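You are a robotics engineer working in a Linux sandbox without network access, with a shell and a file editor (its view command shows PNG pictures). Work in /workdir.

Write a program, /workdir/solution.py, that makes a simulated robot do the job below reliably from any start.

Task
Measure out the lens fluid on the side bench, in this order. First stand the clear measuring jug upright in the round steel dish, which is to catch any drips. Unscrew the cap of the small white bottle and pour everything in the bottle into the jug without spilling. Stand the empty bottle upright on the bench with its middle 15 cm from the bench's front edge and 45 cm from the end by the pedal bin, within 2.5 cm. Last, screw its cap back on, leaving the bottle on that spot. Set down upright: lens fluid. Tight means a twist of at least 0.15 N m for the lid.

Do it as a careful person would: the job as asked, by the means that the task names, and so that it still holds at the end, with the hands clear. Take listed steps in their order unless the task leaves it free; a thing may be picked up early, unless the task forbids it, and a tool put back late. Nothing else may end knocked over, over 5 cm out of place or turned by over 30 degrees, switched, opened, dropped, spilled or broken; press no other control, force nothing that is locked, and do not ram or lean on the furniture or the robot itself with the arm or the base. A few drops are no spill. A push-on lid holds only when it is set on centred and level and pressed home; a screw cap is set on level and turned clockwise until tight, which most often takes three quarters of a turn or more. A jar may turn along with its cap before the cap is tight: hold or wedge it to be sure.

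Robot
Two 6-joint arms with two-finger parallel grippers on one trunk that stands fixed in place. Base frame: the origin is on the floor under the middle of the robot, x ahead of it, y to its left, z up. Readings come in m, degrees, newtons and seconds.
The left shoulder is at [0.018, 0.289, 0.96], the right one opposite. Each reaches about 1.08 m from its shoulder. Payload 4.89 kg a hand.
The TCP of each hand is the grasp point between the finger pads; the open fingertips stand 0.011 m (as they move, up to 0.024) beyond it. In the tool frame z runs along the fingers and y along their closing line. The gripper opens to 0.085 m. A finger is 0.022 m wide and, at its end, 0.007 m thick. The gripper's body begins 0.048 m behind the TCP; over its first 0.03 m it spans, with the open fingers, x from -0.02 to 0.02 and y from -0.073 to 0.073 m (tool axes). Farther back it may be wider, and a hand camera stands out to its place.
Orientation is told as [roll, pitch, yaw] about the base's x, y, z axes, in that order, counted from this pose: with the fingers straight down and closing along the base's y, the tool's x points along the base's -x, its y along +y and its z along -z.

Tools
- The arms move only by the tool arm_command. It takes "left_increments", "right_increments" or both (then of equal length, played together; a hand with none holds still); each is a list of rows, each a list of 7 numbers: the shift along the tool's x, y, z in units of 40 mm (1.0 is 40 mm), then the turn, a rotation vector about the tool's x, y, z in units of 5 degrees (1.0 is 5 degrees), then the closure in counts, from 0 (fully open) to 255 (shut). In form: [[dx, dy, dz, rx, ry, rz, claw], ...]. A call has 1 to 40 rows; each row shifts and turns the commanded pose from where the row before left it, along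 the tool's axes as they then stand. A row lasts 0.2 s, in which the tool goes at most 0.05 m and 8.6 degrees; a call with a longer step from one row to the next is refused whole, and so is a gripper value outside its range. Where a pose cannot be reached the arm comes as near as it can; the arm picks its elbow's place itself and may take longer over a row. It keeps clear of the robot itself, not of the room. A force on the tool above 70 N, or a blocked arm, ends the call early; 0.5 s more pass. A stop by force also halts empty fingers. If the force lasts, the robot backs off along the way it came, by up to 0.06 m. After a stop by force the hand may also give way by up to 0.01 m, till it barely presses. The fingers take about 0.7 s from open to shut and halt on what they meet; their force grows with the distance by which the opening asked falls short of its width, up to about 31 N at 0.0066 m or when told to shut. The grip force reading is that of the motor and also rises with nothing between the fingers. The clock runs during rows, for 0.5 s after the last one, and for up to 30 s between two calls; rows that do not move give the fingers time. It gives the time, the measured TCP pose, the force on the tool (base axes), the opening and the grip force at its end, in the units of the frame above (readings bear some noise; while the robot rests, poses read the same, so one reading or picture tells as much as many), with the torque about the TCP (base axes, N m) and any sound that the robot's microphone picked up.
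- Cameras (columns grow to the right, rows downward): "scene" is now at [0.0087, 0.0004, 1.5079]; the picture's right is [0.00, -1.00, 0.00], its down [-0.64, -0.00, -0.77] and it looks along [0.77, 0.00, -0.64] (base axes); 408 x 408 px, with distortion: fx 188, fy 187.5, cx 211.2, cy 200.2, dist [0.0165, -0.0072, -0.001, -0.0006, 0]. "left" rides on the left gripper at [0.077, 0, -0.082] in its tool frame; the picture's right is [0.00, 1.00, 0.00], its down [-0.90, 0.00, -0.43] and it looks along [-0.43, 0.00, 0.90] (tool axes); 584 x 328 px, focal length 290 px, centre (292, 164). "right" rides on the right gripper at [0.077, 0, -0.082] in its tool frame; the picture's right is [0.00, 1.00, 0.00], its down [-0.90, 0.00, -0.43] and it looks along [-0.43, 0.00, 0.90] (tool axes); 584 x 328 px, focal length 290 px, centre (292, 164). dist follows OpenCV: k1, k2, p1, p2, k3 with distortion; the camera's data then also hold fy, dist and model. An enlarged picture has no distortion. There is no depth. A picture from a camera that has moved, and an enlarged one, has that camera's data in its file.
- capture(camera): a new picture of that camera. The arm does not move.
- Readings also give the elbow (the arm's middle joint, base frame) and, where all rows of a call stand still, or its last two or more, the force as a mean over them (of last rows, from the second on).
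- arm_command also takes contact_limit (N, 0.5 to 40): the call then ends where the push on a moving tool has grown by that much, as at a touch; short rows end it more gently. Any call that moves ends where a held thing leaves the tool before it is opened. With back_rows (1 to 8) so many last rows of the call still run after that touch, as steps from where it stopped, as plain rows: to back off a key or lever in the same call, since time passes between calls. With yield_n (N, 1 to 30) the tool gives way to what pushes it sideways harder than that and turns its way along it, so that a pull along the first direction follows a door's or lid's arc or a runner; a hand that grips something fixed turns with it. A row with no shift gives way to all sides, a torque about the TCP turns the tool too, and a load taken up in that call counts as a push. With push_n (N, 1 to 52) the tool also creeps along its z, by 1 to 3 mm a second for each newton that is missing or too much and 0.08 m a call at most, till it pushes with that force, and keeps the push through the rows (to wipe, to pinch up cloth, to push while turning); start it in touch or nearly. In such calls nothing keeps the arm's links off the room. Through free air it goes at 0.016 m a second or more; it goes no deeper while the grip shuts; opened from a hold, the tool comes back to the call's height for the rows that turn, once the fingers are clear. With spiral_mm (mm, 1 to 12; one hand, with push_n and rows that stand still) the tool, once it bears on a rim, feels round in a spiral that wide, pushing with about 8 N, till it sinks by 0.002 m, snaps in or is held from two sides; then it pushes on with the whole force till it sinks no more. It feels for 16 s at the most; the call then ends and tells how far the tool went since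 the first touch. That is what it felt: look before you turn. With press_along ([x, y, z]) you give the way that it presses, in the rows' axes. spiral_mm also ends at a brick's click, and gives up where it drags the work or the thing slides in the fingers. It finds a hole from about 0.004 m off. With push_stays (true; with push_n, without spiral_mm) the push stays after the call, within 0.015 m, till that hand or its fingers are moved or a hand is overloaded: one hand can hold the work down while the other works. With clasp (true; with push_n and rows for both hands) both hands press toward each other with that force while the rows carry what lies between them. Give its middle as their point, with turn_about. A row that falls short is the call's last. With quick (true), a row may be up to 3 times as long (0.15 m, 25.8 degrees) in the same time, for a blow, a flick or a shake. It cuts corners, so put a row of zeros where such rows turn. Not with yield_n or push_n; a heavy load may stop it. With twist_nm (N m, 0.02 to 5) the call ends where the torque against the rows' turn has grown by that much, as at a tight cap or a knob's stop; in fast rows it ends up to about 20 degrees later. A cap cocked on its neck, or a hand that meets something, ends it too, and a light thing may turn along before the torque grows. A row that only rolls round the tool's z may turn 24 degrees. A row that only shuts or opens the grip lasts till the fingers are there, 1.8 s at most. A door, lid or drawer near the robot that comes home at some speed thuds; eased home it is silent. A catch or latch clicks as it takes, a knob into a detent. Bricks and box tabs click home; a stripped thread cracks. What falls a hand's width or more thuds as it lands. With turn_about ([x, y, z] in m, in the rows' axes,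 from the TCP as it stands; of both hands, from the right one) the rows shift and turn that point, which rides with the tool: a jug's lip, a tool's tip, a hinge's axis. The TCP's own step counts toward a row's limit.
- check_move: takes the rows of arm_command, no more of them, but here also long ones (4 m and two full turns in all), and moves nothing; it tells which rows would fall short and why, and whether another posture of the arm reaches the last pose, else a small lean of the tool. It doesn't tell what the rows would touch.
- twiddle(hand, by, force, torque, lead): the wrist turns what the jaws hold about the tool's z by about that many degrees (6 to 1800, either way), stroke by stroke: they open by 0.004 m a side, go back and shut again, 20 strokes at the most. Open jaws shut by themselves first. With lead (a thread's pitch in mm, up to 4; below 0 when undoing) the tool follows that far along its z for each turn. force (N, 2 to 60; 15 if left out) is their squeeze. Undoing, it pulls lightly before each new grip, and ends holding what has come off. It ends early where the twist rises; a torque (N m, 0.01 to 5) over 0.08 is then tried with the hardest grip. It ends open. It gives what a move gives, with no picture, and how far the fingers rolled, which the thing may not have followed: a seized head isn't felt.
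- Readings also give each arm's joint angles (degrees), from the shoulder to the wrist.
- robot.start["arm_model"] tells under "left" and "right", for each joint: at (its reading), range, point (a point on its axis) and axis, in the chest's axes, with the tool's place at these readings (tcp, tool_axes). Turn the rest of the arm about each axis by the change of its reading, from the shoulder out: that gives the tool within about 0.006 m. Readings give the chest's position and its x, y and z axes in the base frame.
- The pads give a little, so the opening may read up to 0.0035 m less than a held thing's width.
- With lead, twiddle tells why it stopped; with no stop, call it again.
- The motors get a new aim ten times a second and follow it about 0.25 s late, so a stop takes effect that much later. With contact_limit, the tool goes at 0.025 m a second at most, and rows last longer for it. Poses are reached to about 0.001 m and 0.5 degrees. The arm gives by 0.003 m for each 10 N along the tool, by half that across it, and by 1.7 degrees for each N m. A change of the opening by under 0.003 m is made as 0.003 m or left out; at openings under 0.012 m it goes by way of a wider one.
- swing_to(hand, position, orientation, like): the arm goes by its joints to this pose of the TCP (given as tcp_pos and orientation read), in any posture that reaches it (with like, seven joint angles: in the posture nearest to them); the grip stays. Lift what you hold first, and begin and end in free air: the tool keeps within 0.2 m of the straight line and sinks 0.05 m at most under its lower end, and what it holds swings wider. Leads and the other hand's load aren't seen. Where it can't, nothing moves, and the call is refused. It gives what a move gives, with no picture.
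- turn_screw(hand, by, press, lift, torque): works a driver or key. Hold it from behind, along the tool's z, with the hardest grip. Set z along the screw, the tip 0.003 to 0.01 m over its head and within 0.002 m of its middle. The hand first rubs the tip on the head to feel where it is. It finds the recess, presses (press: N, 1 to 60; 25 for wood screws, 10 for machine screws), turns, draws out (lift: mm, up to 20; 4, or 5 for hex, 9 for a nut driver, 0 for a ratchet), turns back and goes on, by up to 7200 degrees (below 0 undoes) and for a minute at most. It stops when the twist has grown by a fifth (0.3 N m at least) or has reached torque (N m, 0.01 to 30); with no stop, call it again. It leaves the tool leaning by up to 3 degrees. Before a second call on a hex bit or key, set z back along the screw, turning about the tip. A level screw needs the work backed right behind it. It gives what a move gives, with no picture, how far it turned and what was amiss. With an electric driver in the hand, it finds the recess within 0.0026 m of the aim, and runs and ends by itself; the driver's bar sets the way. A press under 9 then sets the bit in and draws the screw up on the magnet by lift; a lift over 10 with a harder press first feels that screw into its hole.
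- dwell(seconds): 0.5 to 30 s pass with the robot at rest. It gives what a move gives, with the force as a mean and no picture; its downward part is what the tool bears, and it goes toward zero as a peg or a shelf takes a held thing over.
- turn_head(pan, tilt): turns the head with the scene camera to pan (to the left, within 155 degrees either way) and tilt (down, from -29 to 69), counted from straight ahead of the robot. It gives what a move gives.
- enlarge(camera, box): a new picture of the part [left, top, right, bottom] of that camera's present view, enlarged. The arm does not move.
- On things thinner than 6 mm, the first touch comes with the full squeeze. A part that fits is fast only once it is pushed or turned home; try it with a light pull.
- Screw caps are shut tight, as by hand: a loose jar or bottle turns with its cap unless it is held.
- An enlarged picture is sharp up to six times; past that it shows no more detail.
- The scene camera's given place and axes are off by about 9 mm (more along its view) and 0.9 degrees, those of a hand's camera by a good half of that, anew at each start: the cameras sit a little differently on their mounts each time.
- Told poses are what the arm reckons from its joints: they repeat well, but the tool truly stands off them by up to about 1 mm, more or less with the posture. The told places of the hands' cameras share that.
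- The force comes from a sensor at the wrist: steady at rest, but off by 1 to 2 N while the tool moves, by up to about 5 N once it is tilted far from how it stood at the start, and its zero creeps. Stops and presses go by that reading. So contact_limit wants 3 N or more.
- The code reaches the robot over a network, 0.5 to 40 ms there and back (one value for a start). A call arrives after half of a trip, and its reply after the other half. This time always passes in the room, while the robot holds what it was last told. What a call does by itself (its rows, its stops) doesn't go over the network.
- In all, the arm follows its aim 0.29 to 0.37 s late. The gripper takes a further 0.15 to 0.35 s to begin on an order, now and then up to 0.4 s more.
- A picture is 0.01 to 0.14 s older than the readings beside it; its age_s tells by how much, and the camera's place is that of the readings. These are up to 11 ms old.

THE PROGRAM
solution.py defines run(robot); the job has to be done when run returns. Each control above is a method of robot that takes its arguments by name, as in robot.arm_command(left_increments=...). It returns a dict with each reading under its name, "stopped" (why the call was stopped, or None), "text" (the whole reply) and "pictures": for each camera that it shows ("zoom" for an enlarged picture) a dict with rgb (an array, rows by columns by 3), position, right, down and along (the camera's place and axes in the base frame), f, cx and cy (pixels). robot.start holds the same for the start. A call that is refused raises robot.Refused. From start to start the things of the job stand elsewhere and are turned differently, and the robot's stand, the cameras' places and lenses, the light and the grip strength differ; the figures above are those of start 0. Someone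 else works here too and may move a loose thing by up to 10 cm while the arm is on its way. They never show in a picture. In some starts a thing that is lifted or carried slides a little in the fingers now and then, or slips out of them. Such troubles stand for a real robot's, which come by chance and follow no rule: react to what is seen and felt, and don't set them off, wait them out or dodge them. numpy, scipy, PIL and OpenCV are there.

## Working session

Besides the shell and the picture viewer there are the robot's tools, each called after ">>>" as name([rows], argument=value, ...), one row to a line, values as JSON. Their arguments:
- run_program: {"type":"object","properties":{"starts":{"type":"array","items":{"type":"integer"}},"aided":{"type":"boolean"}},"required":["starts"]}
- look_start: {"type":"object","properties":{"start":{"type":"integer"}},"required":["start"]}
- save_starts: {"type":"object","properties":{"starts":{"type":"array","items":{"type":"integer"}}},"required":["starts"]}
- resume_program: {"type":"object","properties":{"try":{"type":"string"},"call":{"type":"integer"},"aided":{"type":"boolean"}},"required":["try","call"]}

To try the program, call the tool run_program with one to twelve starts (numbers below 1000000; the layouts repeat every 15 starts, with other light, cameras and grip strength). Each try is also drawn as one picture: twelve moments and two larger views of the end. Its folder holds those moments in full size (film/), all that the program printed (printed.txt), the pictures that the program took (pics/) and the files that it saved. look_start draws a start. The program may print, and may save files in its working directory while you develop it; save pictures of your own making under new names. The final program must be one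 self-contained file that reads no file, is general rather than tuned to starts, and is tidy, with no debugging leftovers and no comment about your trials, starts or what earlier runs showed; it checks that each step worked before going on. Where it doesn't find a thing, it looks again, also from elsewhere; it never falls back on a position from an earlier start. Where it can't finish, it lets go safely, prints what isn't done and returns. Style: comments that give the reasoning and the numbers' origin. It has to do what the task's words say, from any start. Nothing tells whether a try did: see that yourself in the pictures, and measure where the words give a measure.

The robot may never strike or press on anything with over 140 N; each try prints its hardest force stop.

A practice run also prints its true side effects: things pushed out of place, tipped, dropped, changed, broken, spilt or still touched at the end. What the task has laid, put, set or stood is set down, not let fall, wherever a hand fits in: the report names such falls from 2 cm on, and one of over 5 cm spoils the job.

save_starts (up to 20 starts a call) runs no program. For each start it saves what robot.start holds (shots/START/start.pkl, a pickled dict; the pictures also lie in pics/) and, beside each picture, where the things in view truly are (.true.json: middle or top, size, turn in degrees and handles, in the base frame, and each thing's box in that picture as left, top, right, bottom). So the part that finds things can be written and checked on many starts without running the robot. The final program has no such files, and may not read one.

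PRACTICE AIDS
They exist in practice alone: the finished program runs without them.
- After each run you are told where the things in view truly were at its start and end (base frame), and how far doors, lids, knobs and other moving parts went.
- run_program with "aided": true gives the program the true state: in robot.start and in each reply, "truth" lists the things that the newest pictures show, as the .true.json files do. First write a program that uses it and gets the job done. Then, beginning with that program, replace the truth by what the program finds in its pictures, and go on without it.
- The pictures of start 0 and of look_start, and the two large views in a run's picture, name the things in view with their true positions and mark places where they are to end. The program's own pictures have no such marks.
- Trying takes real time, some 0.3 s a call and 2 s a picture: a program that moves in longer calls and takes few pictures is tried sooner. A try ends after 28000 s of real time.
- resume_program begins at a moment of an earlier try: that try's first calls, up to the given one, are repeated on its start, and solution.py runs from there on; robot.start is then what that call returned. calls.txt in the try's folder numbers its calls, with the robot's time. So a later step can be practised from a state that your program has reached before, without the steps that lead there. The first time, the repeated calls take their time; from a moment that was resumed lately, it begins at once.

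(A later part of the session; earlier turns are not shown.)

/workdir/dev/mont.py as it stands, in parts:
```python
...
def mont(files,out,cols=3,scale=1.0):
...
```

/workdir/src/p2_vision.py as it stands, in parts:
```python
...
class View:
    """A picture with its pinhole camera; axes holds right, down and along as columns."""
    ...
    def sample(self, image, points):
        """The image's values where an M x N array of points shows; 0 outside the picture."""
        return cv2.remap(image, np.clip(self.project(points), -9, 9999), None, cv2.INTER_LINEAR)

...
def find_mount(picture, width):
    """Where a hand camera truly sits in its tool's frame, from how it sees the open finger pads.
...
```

View /workdir/v/a.png

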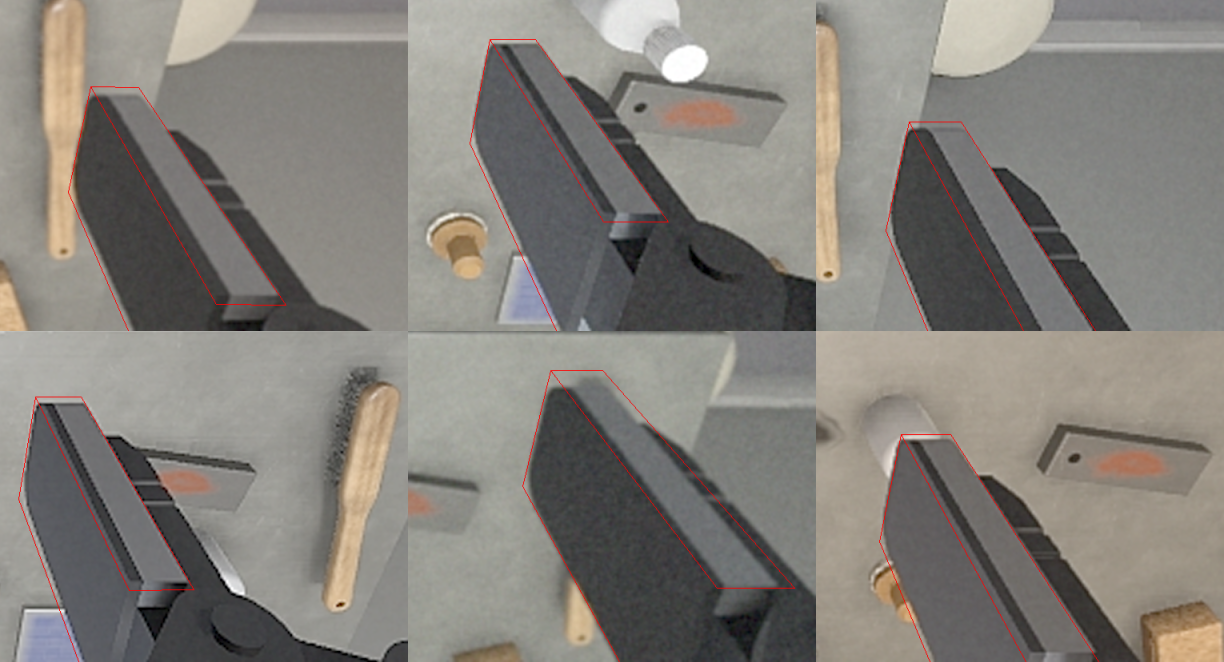

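```bash
cd /workdir && ls -R src dev | head -60 && cat src/p1_head.py src/p2_vision.py
```

```text
dev:
base.py
e1.py
e2.py
e3.py
e4.py
e5.py
e6.py
e7.py
lib.py
lv.py
mont.py
t1.py
t2.py
t3.py
t4.py
t5.py
tr.py

src:
p1_head.py
p2_vision.py
"""Measure out the lens fluid: jug into the dish, uncap, pour, stand the bottle, cap it.

The right hand works from above (the jug by its rim, the cap); the left hand holds the
bottle from the side. Things are found by laying their known outlines over the edges in a
picture, first with the scene camera and then, closely, with the camera of the hand at work.
Lengths are in m, angles in degrees, forces in N; places are in the base frame.
"""
import itertools
import warnings

import cv2
import numpy as np
from scipy.spatial.transform import Rotation

X, Y, Z = np.eye(3)

# The task's own figures.
SPOT_FROM_FRONT, SPOT_FROM_END, SPOT_TOLERANCE = 0.15, 0.45, 0.025
TIGHT_NM = 0.15

# Sizes of the furniture and the things; a thing's heights count from its own foot.
BENCH_Z = 0.85
JUG_H, JUG_RIM_R, JUG_FOOT_R, JUG_SPOUT_R, JUG_HANDLE_R = 0.145, 0.0575, 0.051, 0.069, 0.10
DISH_H, DISH_RIM_R, DISH_FLOOR_H, DISH_FLOOR_R = 0.042, 0.073, 0.014, 0.0615
BOTTLE_H, BOTTLE_R, NECK_R = 0.110, 0.027, 0.0105
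CAP_H, CAP_R, CAP_FOOT_H = 0.019, 0.014, 0.0945


class Trouble(Exception):
    """A step cannot be finished; the message says why."""


# ---------------------------------------------------------------- geometry

def unit(v):
    return v / np.linalg.norm(v, axis=-1, keepdims=True)


def level(heading):
    """The level unit vector(s) with this heading (0 is ahead, 90 is left)."""
    a = np.radians(heading)
    return np.stack([np.cos(a), np.sin(a), 0 * a], -1)


def heading_of(v):
    return float(np.degrees(np.arctan2(v[1], v[0])))


def wrap(angle):
    return (angle + 180) % 360 - 180


def apart(a, b):
    """Distance as seen from above."""
    return np.linalg.norm((np.asarray(a) - b)[..., :2], axis=-1)


def at_height(p, z):
    return np.array([p[0], p[1], z])


def turn(axis, angle):
    return Rotation.from_rotvec(unit(axis) * np.radians(angle)).as_matrix()


def tilt_of(axis):
    return float(np.degrees(np.arccos(np.clip(axis[2], -1, 1))))


def righting(axis):
    """The smallest rotation that stands this axis upright."""
    return turn(np.cross(axis, Z) + 1e-12 * X, tilt_of(axis))


def from_above(yaw):
    """Tool axes (as columns) with the fingers down; the camera is then at heading yaw + 180."""
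    return turn(Z, yaw) @ np.diag([-1.0, 1.0, -1.0])


def from_side(heading, dip):
    """Tool axes with the fingers along a heading, dipped below level, the camera on top."""
    return turn(Z, heading) @ turn(Y, dip) @ np.column_stack([Z, -Y, X])


# ---------------------------------------------------------------- pictures

class View:
    """A picture with its pinhole camera; axes holds right, down and along as columns."""

    def __init__(self, picture, eye=None, axes=None):
        self.picture = picture
        self.eye = np.array(picture["position"]) if eye is None else eye
        self.axes = np.column_stack([picture[k] for k in ("right", "down", "along")]) if axes is None else axes
        # In log brightness an edge has the same strength in any light; 16 tames the grain in the dark.
        self.tone = np.log(picture["rgb"].astype(np.float32) + 16)
        self.fields = {}

    def project(self, points):
        d = (points - self.eye) @ self.axes
        centre = [self.picture["cx"], self.picture["cy"]]
        return (self.picture["f"] * d[..., :2] / np.maximum(d[..., 2:], 1e-3) + centre).astype(np.float32)

    def sample(self, image, points):
        """The image's values where an M x N array of points shows; 0 outside the picture."""
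        return cv2.remap(image, np.clip(self.project(points), -9, 9999), None, cv2.INTER_LINEAR)

    def field(self, kind, blur):
        """Per pixel, how clearly (0..1) an "edge" or a thin bright "line" runs there, and which way.

        The way is coded as the doubled angle of the normal, so that both sides count alike.
        """
        if (kind, blur) not in self.fields:
            tone = cv2.GaussianBlur(self.tone, (0, 0), blur)
            if kind == "edge":
                dv, du = np.gradient(tone, axis=(0, 1))
                way = ((du + 1j * dv) ** 2).mean(2)
                size = np.sqrt(abs(way))
            else:
                dv, du = np.gradient(tone.mean(2))
                (dvv, duv), duu = np.gradient(dv), np.gradient(du, axis=1)
                way = dvv - duu - 2j * duv
                size = np.maximum(np.minimum(abs(way), -1.5 * (duu + dvv)), 0)
            # Most pixels show no edge, so the median is the grain; 2.5 times that counts half.
            grain = 2.5 * np.median(size[size > 0])
            # Only the crest of an edge counts in full, however strong the edge is.
            crest = size / (cv2.dilate(size, np.ones((2 * round(blur) + 1,) * 2)) + 1e-9)
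            way = way / (abs(way) + 1e-12) * crest ** 2 * size ** 2 / (size ** 2 + grain ** 2)
            self.fields[kind, blur] = np.dstack([way.real, way.imag]).astype(np.float32)
        return self.fields[kind, blur]

    def support(self, points, normals, kind, blur):
        """How well (0..1) the picture bears out each point of an outline.

        A normal is that of the plane through the eye which touches the outline at the point.
        """
        seen = self.sample(self.field(kind, blur), points)
        u, v = normals @ self.axes[:, 0], normals @ self.axes[:, 1]
        size = np.hypot(seen[..., 0], seen[..., 1]) + 1e-9
        agree = (seen[..., 0] * (u * u - v * v) + seen[..., 1] * 2 * u * v) / (size * (u * u + v * v + 1e-18))
        return size * np.maximum(agree, 0) ** 4       # an edge 16 degrees askew counts half


def climb(score, start, spread, blurs):
    """Raise score(candidates, blur) by drawing candidates round the best ones so far, coarse to fine."""
    random = np.random.default_rng(0)
    best, shape = np.array(start, float), np.diag(np.square(spread))
    for blur in blurs:
        for _ in range(5):
            drawn = random.multivariate_normal(best, shape, 60 * len(best))
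            drawn[0] = best
            scores = score(drawn, blur)
            good = drawn[np.argsort(-scores)[:len(drawn) // 8]]
            best, shape = good[0], 0.85 * np.cov(good.T) + 0.15 * shape
    return best, float(scores.max())


def search(score, ranges, blurs, tries=4):
    """The best candidate and its score: a grid over the (low, high, step) ranges, then climbs from its peaks."""
    steps = np.array([step for _, _, step in ranges])
    grid = np.array(list(itertools.product(*[np.arange(low, high + step / 2, step) for low, high, step in ranges])))
    scores = np.concatenate([score(part, blurs[0]) for part in np.array_split(grid, len(grid) // 2000 + 1)])
    found = []
    while len(found) < tries and scores.max() > -1:
        peak = grid[scores.argmax()]
        found.append(climb(score, peak, 0.6 * steps, blurs))
        scores[(abs(grid - peak) < 2.5 * steps).all(1)] = -1
    return max(found, key=lambda pair: pair[1])


def find_mount(picture, width):
    """Where a hand camera truly sits in its tool's frame, from how it sees the open finger pads.

    The told mount is some 5 mm off each way, while the cap fits its neck only within 1 mm.
    Returns the eye, the camera's axes and the score.
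    """
    told_eye = np.array([0.077, 0, -0.082])
    told_axes = np.array([[0, 1, 0], [-0.9028, 0, -0.4301], [-0.4301, 0, 0.9028]]).T
    view = View(picture, told_eye, told_axes)
    # A pad's edges in mm (x, y from its face, z): 22 wide, 7.5 thick, 37.5 long, its tip 11 past the TCP.
    edges = [((-8, 0, 11), (8, 0, 11), 8), ((-11, 0, 8), (-11, 0, -18), 10), ((11, 1, 8), (11, 1, -24), 8),
             ((11, 7.5, 8), (11, 7.5, -24), 10), ((10.4, 1, 10.5), (10.4, 6.5, 10.5), 8),
             ((11, 2, -26.5), (11, 6.5, -26.5), 5)]
    points = np.concatenate([np.linspace(a, b, n) for a, b, n in edges]) / 1000 + Y * width / 2
    runs = np.concatenate([np.tile(np.subtract(b, a), (n, 1)) for a, b, n in edges])
    points, runs = np.r_[points, points * [1, -1, 1]], np.r_[runs, runs * [1, -1, 1]]

    def score(drawn, blur):
        back = Rotation.from_rotvec(-drawn[:, 3:] * told_axes[:, 2]).as_matrix().transpose(0, 2, 1)
        rays = (points - told_eye - drawn[:, None, :3]) @ back
        return view.support(told_eye + rays, np.cross(rays, runs @ back), "edge", blur).mean(1)

    best, quality = search(score, [(-0.018, 0.018, 0.0015)] * 3 + [(0, 0, 0.015)], (3, 1.5, 1))
    return told_eye + best[:3], turn(told_axes[:, 2], np.degrees(best[3])) @ told_axes, quality
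```

```bash
cd /workdir && cat dev/base.py dev/e7.py dev/lib.py dev/t5.py dev/mont.py dev/lv.py; ls runs
```

```text
import numpy as np, cv2, pickle
from scipy.spatial.transform import Rotation as Rot
R_DOWN = np.diag([-1.0, 1.0, -1.0])
def rot(axis, deg):
    a = np.asarray(axis, float)
    return Rot.from_rotvec(a / np.linalg.norm(a) * np.radians(deg)).as_matrix()
def rpy_to_R(rpy): return Rot.from_euler('xyz', rpy, degrees=True).as_matrix() @ R_DOWN
def R_to_rpy(R): return Rot.from_matrix(R @ R_DOWN).as_euler('xyz', degrees=True)
Z=np.array([0,0,1.0])
class Bot:
    def __init__(s, robot):
        s.r = robot; s.last = robot.start; s.claw = {'left': 0, 'right': 0}; s.log=[]
    def pose(s, h):
        return np.array(s.last[h + '_tcp_pos']), rpy_to_R(s.last[h + '_orientation'])
    def rows(s, h, poses, step=0.03, turn=7.0, start=None):
        p, R = start or s.pose(h); out = []
        for q, Q in poses:
            q=np.asarray(q,float)
            rv = Rot.from_matrix(R.T @ Q).as_rotvec()
            n = max(1, int(np.ceil(max(np.linalg.norm(q - p) / step, np.degrees(np.linalg.norm(rv)) / turn))))
            d = (q - p) / n
            for i in range(n):
                out.append([*(R.T @ d / 0.04), *(np.degrees(rv) / n / 5), s.claw[h]])
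                R = R @ Rot.from_rotvec(rv / n).as_matrix()
            p = q
        return [[float(v) for v in r] for r in out]
    def cmd(s, h, rows, **kw):
        for i in range(0, len(rows), 40):
            s.last = s.r.arm_command(**{h + '_increments': rows[i:i + 40]}, **kw)
            if s.last['stopped']: break
        return s.last
    def move(s, h, p, R=None, step=0.03, turn=7.0, **kw):
        R = s.pose(h)[1] if R is None else R
        return s.cmd(h, s.rows(h, [(p, R)], step, turn), **kw)
    def grip(s, h, c):
        s.claw[h] = c
        return s.cmd(h, [[0,0,0,0,0,0,c]]*3)
    def show(s,h,tag=''):
        l=s.last
        print(tag,'t',l['time'],h,l[h+'_tcp_pos'],l[h+'_orientation'],'F',l[h+'_force'],'M',l[h+'_moment'],'w',l[h+'_width'],'ff',l[h+'_finger_force'],'q',l[h+'_joint angles'],l['stopped'])
    def snap(s,cam,tag='',box=None):
        r = s.r.capture(camera=cam) if box is None else s.r.enlarge(camera=cam,box=[float(b) for b in box])
        pic = r['pictures'][cam if box is None else 'zoom']
        s.log.append(dict(tag=tag,cam=cam,box=box,pic=pic,truth=r.get('truth'),state={k:v for k,v in s.last.items() if k not in('pictures','text','arm_model')}))
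        return r
    def save(s):
        pickle.dump(s.log,open('log.pkl','wb'))
def project(pic,P):
    d=np.asarray(P,float)-pic['position']
    z=d@pic['along']
    return np.stack([pic['cx']+pic['f']*(d@pic['right'])/z, pic['cy']+pic.get('fy',pic['f'])*(d@pic['down'])/z],-1)
def thing(tr,name):
    tr=tr['things'] if isinstance(tr,dict) else tr
    for t in tr:
        if t['name']==name: return t
class Kin:
    def __init__(s, start, h):
        m = start['arm_model'][h]; c = np.array(start['chest position'])
        s.at = np.array(m['at']); s.range = np.array(m['range']); s.point = np.array(m['point']) + c
        s.axis = np.array(m['axis']); s.tcp = np.array(m['tcp']) + c
        u,_,vt=np.linalg.svd(np.array(m['tool_axes']).T); s.R = u@vt
        s.live=[0,1,3,4,5,6]
    def fk(s, q):
        R = np.eye(3); t = np.zeros(3); pts = []; axes = []
        for i in s.live:
            pts.append(R @ s.point[i] + t); axes.append(R @ s.axis[i])
            Q = rot(s.axis[i], q[i] - s.at[i])
            t = t + R @ (s.point[i] - Q @ s.point[i]); R = R @ Q
        return R @ s.tcp + t, R @ s.R, np.array(pts), np.array(axes)
    def ik(s, p, R, q0, n=60):
        q = np.array(q0, float)
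        for _ in range(n):
            x, Q, pts, axes = s.fk(q)
            e = np.r_[p - x, 0.3*Rot.from_matrix(R @ Q.T).as_rotvec()]
            if np.linalg.norm(e) < 1e-4: return q
            J = np.r_[np.cross(axes, x - pts).T, 0.3*axes.T]
            d = np.degrees(J.T @ np.linalg.solve(J @ J.T + 1e-5 * np.eye(6), e))
            q[s.live] += d * min(1, 20 / np.abs(d).max())
def side_R(az, dip):
    z = np.array([np.cos(np.radians(dip)), 0, -np.sin(np.radians(dip))]); y = np.array([0, -1.0, 0])
    return rot(Z, az) @ np.c_[np.cross(y, z), y, z]
def down_R(yaw): return rot(Z,yaw)@R_DOWN
def U(a): return np.array([np.cos(np.radians(a)),np.sin(np.radians(a)),0])
def head(v): return np.degrees(np.arctan2(v[1],v[0]))
N={'measuring jug':'jug','steel parts dish':'dish','lens fluid bottle':'bot','lid':'lid'}
class Spy:
    def __init__(s,r): s.r=r; s.start=r.start; s.T={}; s.tag=''; s.f=open('trace.txt','w'); s.note(r.start)
    def note(s,l):
        o=''
        for t in l.get('truth') or []:
            if t['name'] not in N: continue
            n=N.get(t['name'],t['name']); old=s.T.get(n); s.T[n]=t
            if old and (np.linalg.norm(np.subtract(old['centre'],t['centre']))>0.0015 or abs(old.get('tilt',0)-t.get('tilt',0))>1): o+=' | %s %s y%s t%s'%(n,t['centre'],t.get('yaw'),t.get('tilt'))
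        if 'time' in l:
            print(s.tag,l['time'],'L',l['left_tcp_pos'],l['left_width'],'R',l['right_tcp_pos'],l['right_width'],o,(l['stopped'] or '')[:110],l['text'].split('head pan, tilt')[-1].split('\n')[1:3] if 'sound' in l['text'] or 'hear' in l['text'] else '',file=s.f,flush=True)
        elif o: print(s.tag,'pic',o,file=s.f,flush=True)
    def __getattr__(s,n):
        def f(**k):
            l=getattr(s.r,n)(**k); s.note(l); return l
        return f
def run(robot):
    robot=Spy(robot); b=Bot(robot)
    try: go(b,robot)
    except AssertionError as e: print('ABORT',robot.tag,e); b.last=robot.dwell(seconds=3); b.snap('scene'); b.snap('left'); b.snap('right')
    finally: b.save()
def go(b,robot):
    K=Kin(robot.start,'left'); KR=Kin(robot.start,'right'); T=robot.T
    def at(n):
        p=np.array(T[n]['centre'])
        if n=='jug': p=p-0.013*U(T[n]['yaw'])
        p[2]=0.85; return p
    def tag(t): robot.tag=t
    def held(h,w): assert b.last[h+'_width']>w, 'lost'
    a=-130; R=down_R(a+90); b.claw['right']=140
    tag('jug_app')
    for i in range(2):
        jug=at('jug'); g=jug+0.056*U(a)+Z*0.135; b.move('right',g+Z*0.07,R)
    b.move('right',g,R,step=0.015); b.grip('right',255); tag('jug_lift')
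    b.move('right',g+Z*0.055,R,step=0.01); held('right',0.002); tag('jug_carry')
    for i in range(2):
        g2=g-jug+at('dish'); b.move('right',g2+Z*0.055,R,step=0.02); held('right',0.002)
    tag('jug_set'); b.move('right',g2-Z*0.005,R,step=0.004,contact_limit=4)
    b.grip('right',170); b.move('right',g2+Z*0.05,R); b.move('right',[0.55,-0.3,1.2],R_DOWN)
    tag('bot_app'); bot=at('bot'); az=head(bot-[0.06,0.42,0])+5
    R=side_R(az,18); P=bot-U(az)*0.12+Z*0.28
    q=K.ik(P,R,[15,20,0,110,30,-80,0])
    b.last=robot.swing_to(hand='left',position=P.tolist(),orientation=R_to_rpy(R).tolist(),like=q.tolist())
    for i in range(2):
        g=at('bot')+Z*0.045-0.003*U(az); b.move('left',g-R[:,2]*0.08+Z*0.12*(1-i),R)
    b.move('left',g,R,step=0.015); b.grip('left',255); tag('bot_lift'); b.move('left',g+Z*0.025,R,step=0.01); held('left',0.04)
    goal=np.array(thing(robot.start['truth'],'side bench')['top'])+[-0.08,0.2,0]
    work=goal+[-0.09,0.07,0]; R0=side_R(-25,18); G=work+Z*0.045-0.003*U(-25)
    tag('bot_carry'); b.move('left',G+Z*0.025,R0,step=0.02); held('left',0.04); tag('bot_set'); b.move('left',G-Z*0.005,R0,step=0.004,contact_limit=4)
    if 'lid' not in T: b.snap('scene')
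    b.claw['right']=120; bot=at('bot'); tag('cap_app')
    b.move('right',bot+Z*0.19,down_R(-80)); b.move('right',bot+Z*0.120,down_R(-80),step=0.01,contact_limit=5)
    b.grip('right',255); tag('unscrew')
    b.cmd('right',[[0,0,-0.0033/360*10/0.04,0,0,-2,255]]*22); b.grip('right',140); b.cmd('right',[[0,0,0,0,0,4,140]]*6); b.grip('right',255); b.cmd('right',[[0,0,-0.0033/360*10/0.04,0,0,-2,255]]*12)
    tag('cap_lift'); p,Rr=b.pose('right'); b.move('right',p+Z*0.02,Rr,step=0.004,contact_limit=6); assert not b.last['stopped']; b.move('right',p+Z*0.08,Rr,step=0.02); held('right',0.02)
    tag('cap_away'); b.move('right',[0.52,-0.3,1.15],down_R(120)); held('right',0.02)
    tag('bot_up'); g,_=b.pose('left'); mouth=R0.T@(0.003*U(-25)+Z*0.065)
    J=at('jug')+Z*0.159; d=U(-115)
    def pose(th):
        R=rot(np.cross(Z,d),th)@R0
        h=np.interp(th,[0,40,70,90,120,150],[0.125,0.115,0.09,0.07,0.06,0.07])
        o=np.interp(th,[0,40,90,150],[0.07,0.025,0.02,0.005])
        return J+Z*h-d*o-0.015*U(-25)-R@mouth,R
    p,R=pose(0)
    b.move('left',[g[0],g[1],p[2]],R0,step=0.02); held('left',0.04); b.move('left',p,R,step=0.02); held('left',0.04)
    J=at('jug')+Z*0.159
    last=0
    for th in (50,80,100,120,150):
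        tag('pour%d'%th); b.cmd('left',b.rows('left',[pose(t) for t in np.linspace(last,th,int((th-last)/2)+1)[1:]])); last=th; held('left',0.04)
    b.cmd('left',b.rows('left',[pose(t) for t in np.linspace(150,0,26)[1:]])); held('left',0.04)
    G=goal+Z*0.045-0.003*U(-25); tag('bot_goal')
    b.move('left',G+Z*0.17,R0); b.move('left',G+Z*0.025,R0); held('left',0.04); b.move('left',G-Z*0.005,R0,step=0.003,contact_limit=4)
    tag('cap_back'); bot=at('bot'); R=down_R(180); held('right',0.02)
    b.move('right',bot+Z*0.21,R); b.move('right',bot+Z*0.15,R); held('right',0.02); b.snap('left')
    b.move('right',bot+Z*0.115,R,step=0.002,contact_limit=4); tag('spiral')
    if b.pose('right')[0][2]>0.98: b.cmd('right',[[0,0,0,0,0,0,255]]*5,push_n=6,spiral_mm=6)
    tag('screw'); b.cmd('right',[[0,0,0.0033/360*8/0.04,0,0,1.6,255]]*39,twist_nm=0.15); print('yaw',b.last['right_orientation'][2])
    b.cmd('right',[[0,0,0,0,0,0.3,255]]*15,twist_nm=0.35); print('yaw',b.last['right_orientation'][2],b.last['right_moment'])
    tag('off'); b.grip('right',130); b.move('right',b.pose('right')[0]+Z*0.07); b.grip('left',0); p,R=b.pose('left'); b.move('left',p-0.1*R[:,2])
import glob,pickle,time,sys
sys.path.insert(0,'/workdir/dev')
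from mont import mont
for _f in sorted(glob.glob('/workdir/src/p*.py')): exec(compile(open(_f).read(),_f,'exec'))
np.set_printoptions(precision=4,suppress=True,linewidth=200)
def thing(tr,name):
    for t in tr or []:
        if t['name']==name: return t
from lib import *
out=[];E=[]
for i in range(20):
    s=pickle.load(open(f'../shots/{i}/start.pkl','rb')); o=''
    for h in('left','right'):
        pic=s['pictures'][h]; t=time.time()
        eye,ax,q=find_mount(pic,s[h+'_width']); e=(eye-[0.077,0,-0.082])*1000; E.append(e)
        o+=' %s %.2f q%.2f'%(e.round(1),np.degrees(ax[1,1]),q)
        if i in(0,2,6):
            im=cv2.resize(pic['rgb'][...,::-1],None,fx=3,fy=3,interpolation=cv2.INTER_CUBIC); im=(255*(im/255.)**0.6).astype(np.uint8)
            w=s[h+'_width']/2
            pts=np.array([[-.011,w,-.0265],[-.011,w,.011],[.011,w,.011],[.011,w+.0075,.011],[.011,w+.0075,-.0265],[.011,w,-.0265],[.011,w,.011]])
            uv=View(pic,eye,ax).project(pts)*3+1
            cv2.polylines(im,[uv.round().astype(np.int32)],False,(0,0,255),1)
            out.append(im[570:,1110:1620])
    print(i,o)
print(time.time()-t,np.mean(E,0),np.std(E,0))
mont(out,'../v/a.png',3,0.8)
import sys,cv2,numpy as np
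def mont(files,out,cols=3,scale=1.0):
    ims=[cv2.imread(f) if isinstance(f,str) else f for f in files]
    ims=[cv2.resize(i,None,fx=scale,fy=scale,interpolation=cv2.INTER_CUBIC if scale>1 else cv2.INTER_AREA) for i in ims]
    h=max(i.shape[0] for i in ims); w=max(i.shape[1] for i in ims)
    rows=(len(ims)+cols-1)//cols
    M=np.zeros((rows*h,cols*w,3),np.uint8)
    for k,i in enumerate(ims):
        M[k//cols*h:k//cols*h+i.shape[0],k%cols*w:k%cols*w+i.shape[1]]=i
    cv2.imwrite(out,M)
if __name__=='__main__':
    mont(sys.argv[4:],sys.argv[1],int(sys.argv[2]),float(sys.argv[3]))
import sys,pickle,cv2,glob
sys.path.insert(0,'/workdir/dev')
from mont import mont
d=sorted(glob.glob('/workdir/runs/%s*'%sys.argv[1]))[-1]
L=pickle.load(open(d+'/log.pkl','rb'))
sel=sys.argv[4:]
ims=[]
for i,e in enumerate(L):
    if sel and not(e['tag'] in sel or str(i) in sel): continue
    im=e['pic']['rgb'][...,::-1].copy()
    if im.shape[0]!=328: im=cv2.resize(im,(328,328),interpolation=cv2.INTER_AREA)
    cv2.putText(im,'%d %s %s'%(i,e['cam'],e['tag']),(4,18),0,0.6,(0,255,255),2); ims.append(im)
mont(ims,'/workdir/v/a.png',int(sys.argv[2]),float(sys.argv[3]))
002_start2
003_start0
004_start0
005_start0
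006_start0
007_start0
008_start0
009_start0
010_start0
011_start1
011_start2
011_start3
011_start4
011_start5
011_start6
011_start7
011_start8
012_start10
012_start11
012_start12
012_start13
012_start14
012_start15
012_start16
012_start17
012_start18
012_start9
```

```bash
cd /workdir && python dev/mont.py v/a.png 3 1.0 start0/pics/000_scene.png start0/pics/000_left.png start0/pics/000_right.png; cat start0/pics/000_left.json; python - <<'E'
import pickle
s=pickle.load(open('/workdir/shots/0/start.pkl','rb'))
print(s.keys()); print({k:v for k,v in s['pictures']['left'].items() if k!='rgb'})
print({k:v for k,v in s['pictures']['scene'].items() if k!='rgb'})
for r in ('003','005','007','008'):
    L=pickle.load(open(f'/workdir/runs/{r}_start0/log.pkl','rb'))
    print(r,[(i,e['cam'],e['tag'],'z' if e['box'] is not None else '') for i,e in enumerate(L)])
E
```

```text
{"position": [0.3713, 0.1536, 1.3282], "right": [0.0003, 1.0, 0.0012], "down": [0.9033, -0.0008, 0.429], "along": [0.429, 0.0009, -0.9033], "f": 289.6, "cx": 292.0, "cy": 164.0, "age_s": 0.045}dict_keys(['stopped', 'text', 'time', 'left_tcp_pos', 'left_orientation', 'left_force', 'left_moment', 'left_width', 'left_finger_force', 'left_joint angles', 'left_elbow', 'right_tcp_pos', 'right_orientation', 'right_force', 'right_moment', 'right_width', 'right_finger_force', 'right_joint angles', 'right_elbow', 'chest position', 'chest axes', 'head pan, tilt', 'pictures', 'arm_model'])
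{'position': array([0.3713, 0.1536, 1.3282]), 'right': array([3.0e-04, 1.0e+00, 1.2e-03]), 'down': array([ 9.033e-01, -8.000e-04,  4.290e-01]), 'along': array([ 4.290e-01,  9.000e-04, -9.033e-01]), 'f': 289.6, 'cx': 292.0, 'cy': 164.0, 'age_s': 0.045}
{'position': array([8.7000e-03, 4.0000e-04, 1.5079e+00]), 'right': array([ 0.0035, -1.    ,  0.    ]), 'down': array([-0.644 , -0.0022, -0.765 ]), 'along': array([ 0.765 ,  0.0027, -0.644 ]), 'f': 188.0, 'cx': 211.2, 'cy': 200.2, 'fy': 187.5, 'dist': array([ 0.0165, -0.0072, -0.001 , -0.0006,  0.    ]), 'model': 'radial', 'age_s': 0.024}
003 [(0, 'scene', 'jug', 'z'), (1, 'scene', 'dish', 'z'), (2, 'scene', 'bot', 'z'), (3, 'scene', 'bench', 'z'), (4, 'right', 'jug', ''), (5, 'right', 'jugz', 'z'), (6, 'right', 'dish', ''), (7, 'left', 'bot', ''), (8, 'left', 'claw60', ''), (9, 'left', 'claw120', ''), (10, 'left', 'claw180', ''), (11, 'left', 'claw230', ''), (12, 'left', 'claw255', '')]
005 [(0, 'right', 'pre', ''), (1, 'right', 'lifted', ''), (2, 'right', 'over', ''), (3, 'right', 'set', ''), (4, 'left', 'pre', ''), (5, 'left', 'held', ''), (6, 'right', 'above', ''), (7, 'right', 'on', ''), (8, 'left', 'on', ''), (9, 'left', 'tw', ''), (10, 'right', 'tw', '')]
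007 [(0, 'left', 'capup', ''), (1, 'right', 'capup', ''), (2, 'left', 'open', ''), (3, 'left', 'p55', ''), (4, 'scene', 's55', 'z'), (5, 'left', 'p65', ''), (6, 'scene', 's65', 'z'), (7, 'left', 'p75', ''), (8, 'scene', 's75', 'z'), (9, 'left', 'p85', ''), (10, 'scene', 's85', 'z'), (11, 'left', 'p95', ''), (12, 'scene', 's95', 'z'), (13, 'left', 'p105', ''), (14, 'scene', 's105', 'z'), (15, 'left', 'p120', ''), (16, 'scene', 's120', 'z'), (17, 'left', 'p135', ''), (18, 'scene', 's135', 'z'), (19, 'left', 'p150', ''), (20, 'scene', 's150', 'z'), (21, 'left', 'end', ''), (22, 'left', 'set', ''), (23, 'scene', 'jug', 'z')]
008 [(0, 'left', 'over', ''), (1, 'right', 'over', ''), (2, 'left', 'touch', ''), (3, 'left', 'tw', '')]
```

View /workdir/v/a.png

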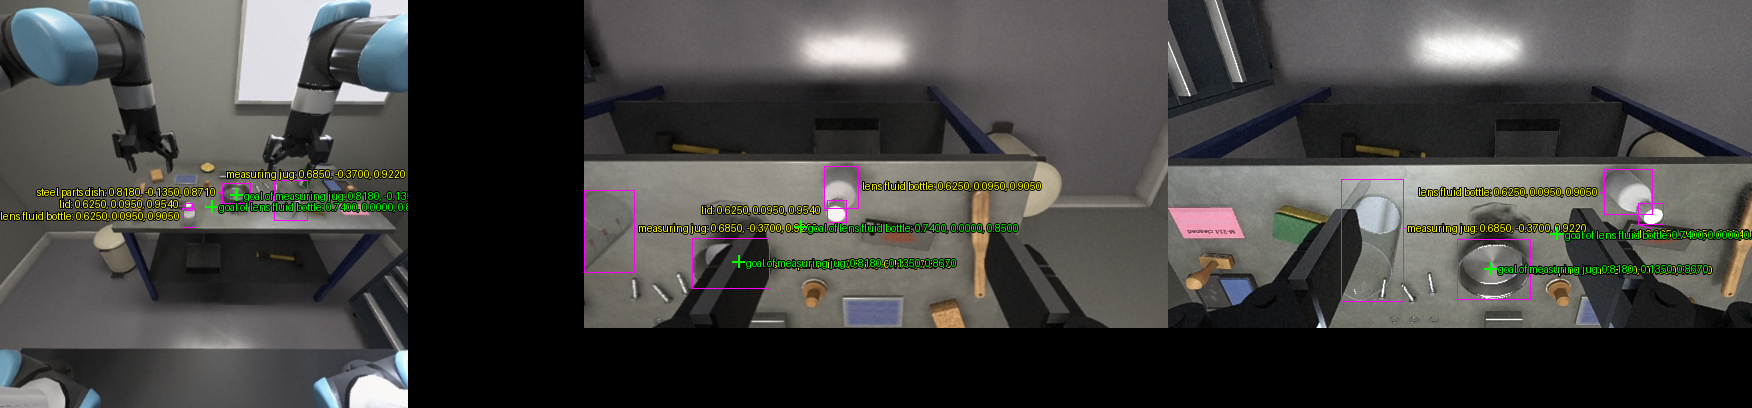

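```bash
cd /workdir/dev && cat > t6.py <<'E'
from lib import *
from scipy.optimize import least_squares
from scipy.ndimage import map_coordinates
told_eye = np.array([0.077, 0, -0.082])
told_axes = np.array([[0, 1, 0], [-0.9028, 0, -0.4301], [-0.4301, 0, 0.9028]]).T
D=[]
for i in range(20):
    s=pickle.load(open(f'../shots/{i}/start.pkl','rb'))
    for h in('left','right'):
        pic=s['pictures'][h]; eye,ax,q=find_mount(pic,s[h+'_width']); D.append((pic,s[h+'_width'],eye,ax))
pickle.dump(D,open('/tmp/mounts.pkl','wb'))
# mean rectified pictures: inner face (y=w/2) and camera-side face (x=+11)
acc=[0,0];
for pic,w,eye,ax in D:
    v=View(pic,eye,ax)
    for sg in(1,-1):
        xs,zs=np.meshgrid(np.arange(-20,20.01,0.1),np.arange(20,-35.01,-0.1))
        P=np.stack([xs/1000,0*xs+sg*w/2,zs/1000],-1); acc[0]=acc[0]+v.sample(v.tone,P)
        ys,zs=np.meshgrid(np.arange(-20,20.01,0.1),np.arange(20,-35.01,-0.1))
        P=np.stack([0*ys+0.011,sg*(w/2+ys/1000),zs/1000],-1); acc[1]=acc[1]+v.sample(v.tone,P)
out=[]
for a in acc:
    a=a.mean(2)/80; g=np.hypot(*np.gradient(cv2.GaussianBlur(a,(0,0),2)))
    for im in((a-a.min())/(a.max()-a.min()),(g/g.max())**0.5):
        im=cv2.cvtColor((im*255).astype(np.uint8),cv2.COLOR_GRAY2BGR)
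        for k in range(0,551,50): cv2.line(im,(0,k),(6,k),(0,255,255)); 
        for k in range(0,401,50): cv2.line(im,(k,0),(k,6),(0,255,255)); 
        out.append(im)
for im in out[:2]: cv2.rectangle(im,(90,90),(310,465),(0,0,255))
for im in out[2:]: cv2.rectangle(im,(200,90),(275,465),(0,0,255))
mont(out,'../v/a.png',4,0.9)
E
python t6.py
```

```text
(no output)
```

View /workdir/v/a.png

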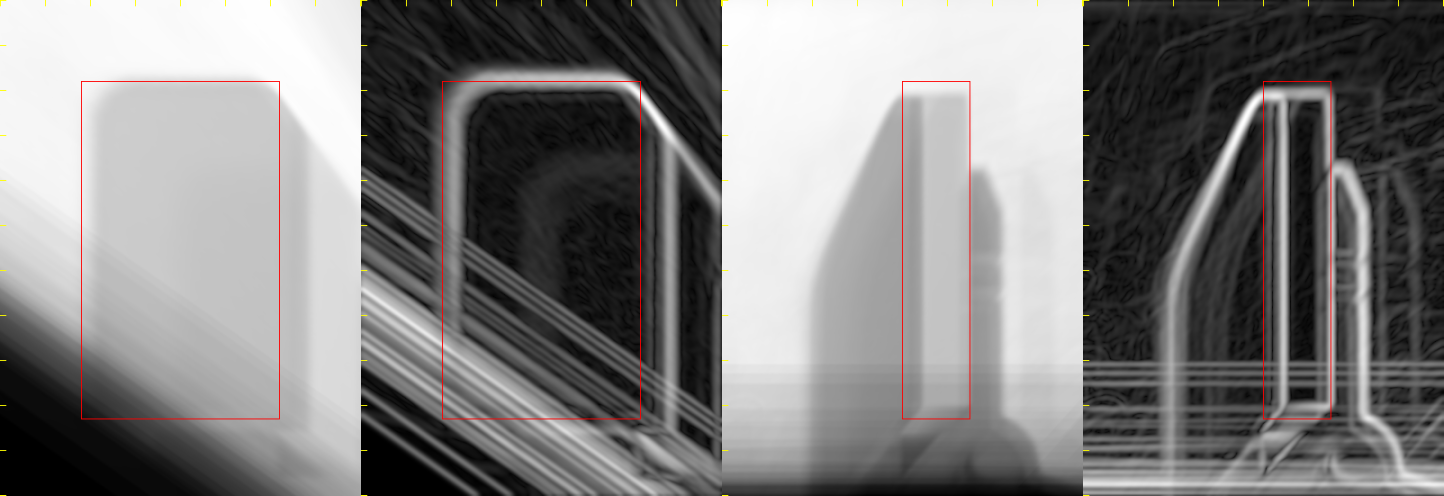

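```bash
cd /workdir && python - <<'E'
import re
s=open('src/p2_vision.py').read()
a=s.index("    # A pad's edges in mm"); b=s.index("    points = np.concatenate([np.linspace(a, b, n)")
s=s[:a]+'''    # The straight edges of a pad (22 mm wide, 7 thick, its tip 11 past the TCP, corners rounded):
    # their ends in mm (x, y from the pad's face, z) and how many points to try on each.
    edges = [((-6, 0, 11), (6, 0, 11), 8), ((-10.2, 0, 7), (-10.2, 0, -16), 10),
             ((10.2, 2.1, 8), (10.2, 2.1, -24), 8), ((10.2, 7.3, 8), (10.2, 7.3, -24), 10),
             ((10.2, 0.5, 9.3), (10.2, 6.5, 9.3), 8), ((10.2, 2.5, -25.6), (10.2, 6.5, -25.6), 5)]
'''+s[b:]
s=s.replace("[(-0.018, 0.018, 0.0015)] * 3 + [(0, 0, 0.015)]","[(-0.02, 0.02, 0.002), (-0.012, 0.012, 0.0015), (-0.026, 0.026, 0.002), (0, 0, 0.015)]")
open('src/p2_vision.py','w').write(s)
E
cd dev && python t5.py | tail -22; cd .. ; python - <<'E'
import sys,pickle,cv2
sys.path.insert(0,'/workdir/dev')
from mont import mont
ims=[]
for r,sel in (('003',[0,1,2,4,6,7]),('005',[0,2,4,5,6,8]),('007',[0,1,2]),('008',[0,1,2])):
    L=pickle.load(open(f'/workdir/runs/{r}_start0/log.pkl','rb'))
    for i in sel:
        e=L[i]; im=e['pic']['rgb'][...,::-1].copy()
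        if im.shape[0]!=328: im=cv2.resize(im,(328,328),interpolation=cv2.INTER_AREA)
        cv2.putText(im,'%s %d %s %s'%(r,i,e['cam'],e['tag']),(4,18),0,0.6,(0,255,255),2); ims.append(im)
mont(ims,'/workdir/v/a.png',3,0.9)
E
```

```text
0  [ 1.2 -0.6  4.7] -0.16 q0.69 [-2.9 -1.4 -3. ] -0.05 q0.71
1  [-6.8  2.8  9.1] -0.55 q0.66 [ 2.   0.1 -3.8] -0.21 q0.66
2  [ 0.8  1.8 12.8] 0.01 q0.55 [ 1.1  6.  -1.3] -0.00 q0.62
3  [-1.  -2.6  1.4] 0.33 q0.68 [ 1.2  3.7 -1.2] 0.22 q0.69
4  [-1.1 -1.4 -1.7] -0.06 q0.74 [-2.4  6.2 16. ] -0.04 q0.55
5  [-0.2 -7.7 -0.4] 0.47 q0.70 [1.7 1.  6.4] 0.45 q0.65
6  [-8.7 -5.8  7.6] 0.41 q0.60 [0.7 1.8 8.8] -0.35 q0.56
7  [ 0.8  3.  -4.3] 0.08 q0.73 [-2.   4.8 -4.8] -0.27 q0.69
8  [-0.2 -5.8  0.2] -0.06 q0.70 [ 5.6  0.5 -2.8] -0.24 q0.72
9  [-3.9 -0.9 -4.6] 0.17 q0.72 [-1.4 -2.9  4.2] -0.23 q0.64
10  [ 4.2 -3.3  9.2] 0.12 q0.56 [ 0.9 -0.1  1.6] 0.16 q0.69
11  [ 4.3  3.7 -5.9] 0.18 q0.73 [-3.  -0.7  3.3] 0.50 q0.70
12  [ 3.7 -1.1 -2.7] 0.18 q0.69 [  6.    0.5 -10.5] -0.32 q0.67
13  [ 3.9 -2.7 -1.9] 0.34 q0.73 [-3.  -2.7  2.2] 0.38 q0.69
14  [  4.8   1.6 -11. ] -0.25 q0.74 [-4.8  1.9  0.7] -0.24 q0.68
15  [-5.1  3.4  4. ] 0.59 q0.73 [-11.9  -0.6  14.4] -0.17 q0.63
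16  [ 2.5  1.9 -1.5] 0.59 q0.67 [1.8 1.5 1.1] -0.28 q0.72
17  [  2.2  -3.5 -11.9] -0.15 q0.71 [0.4 4.8 1.7] 0.18 q0.72
18  [ 5.2 -0.7  1.6] 0.34 q0.74 [-1.2  0.8 -2.7] -0.08 q0.70
19  [-0.4  0.5  2.9] 0.27 q0.70 [-0.7  0.4  1.5] -0.00 q0.76
0.25414586067199707 [-0.1409  0.217   0.9923] [3.8122 3.0952 6.2333]
```

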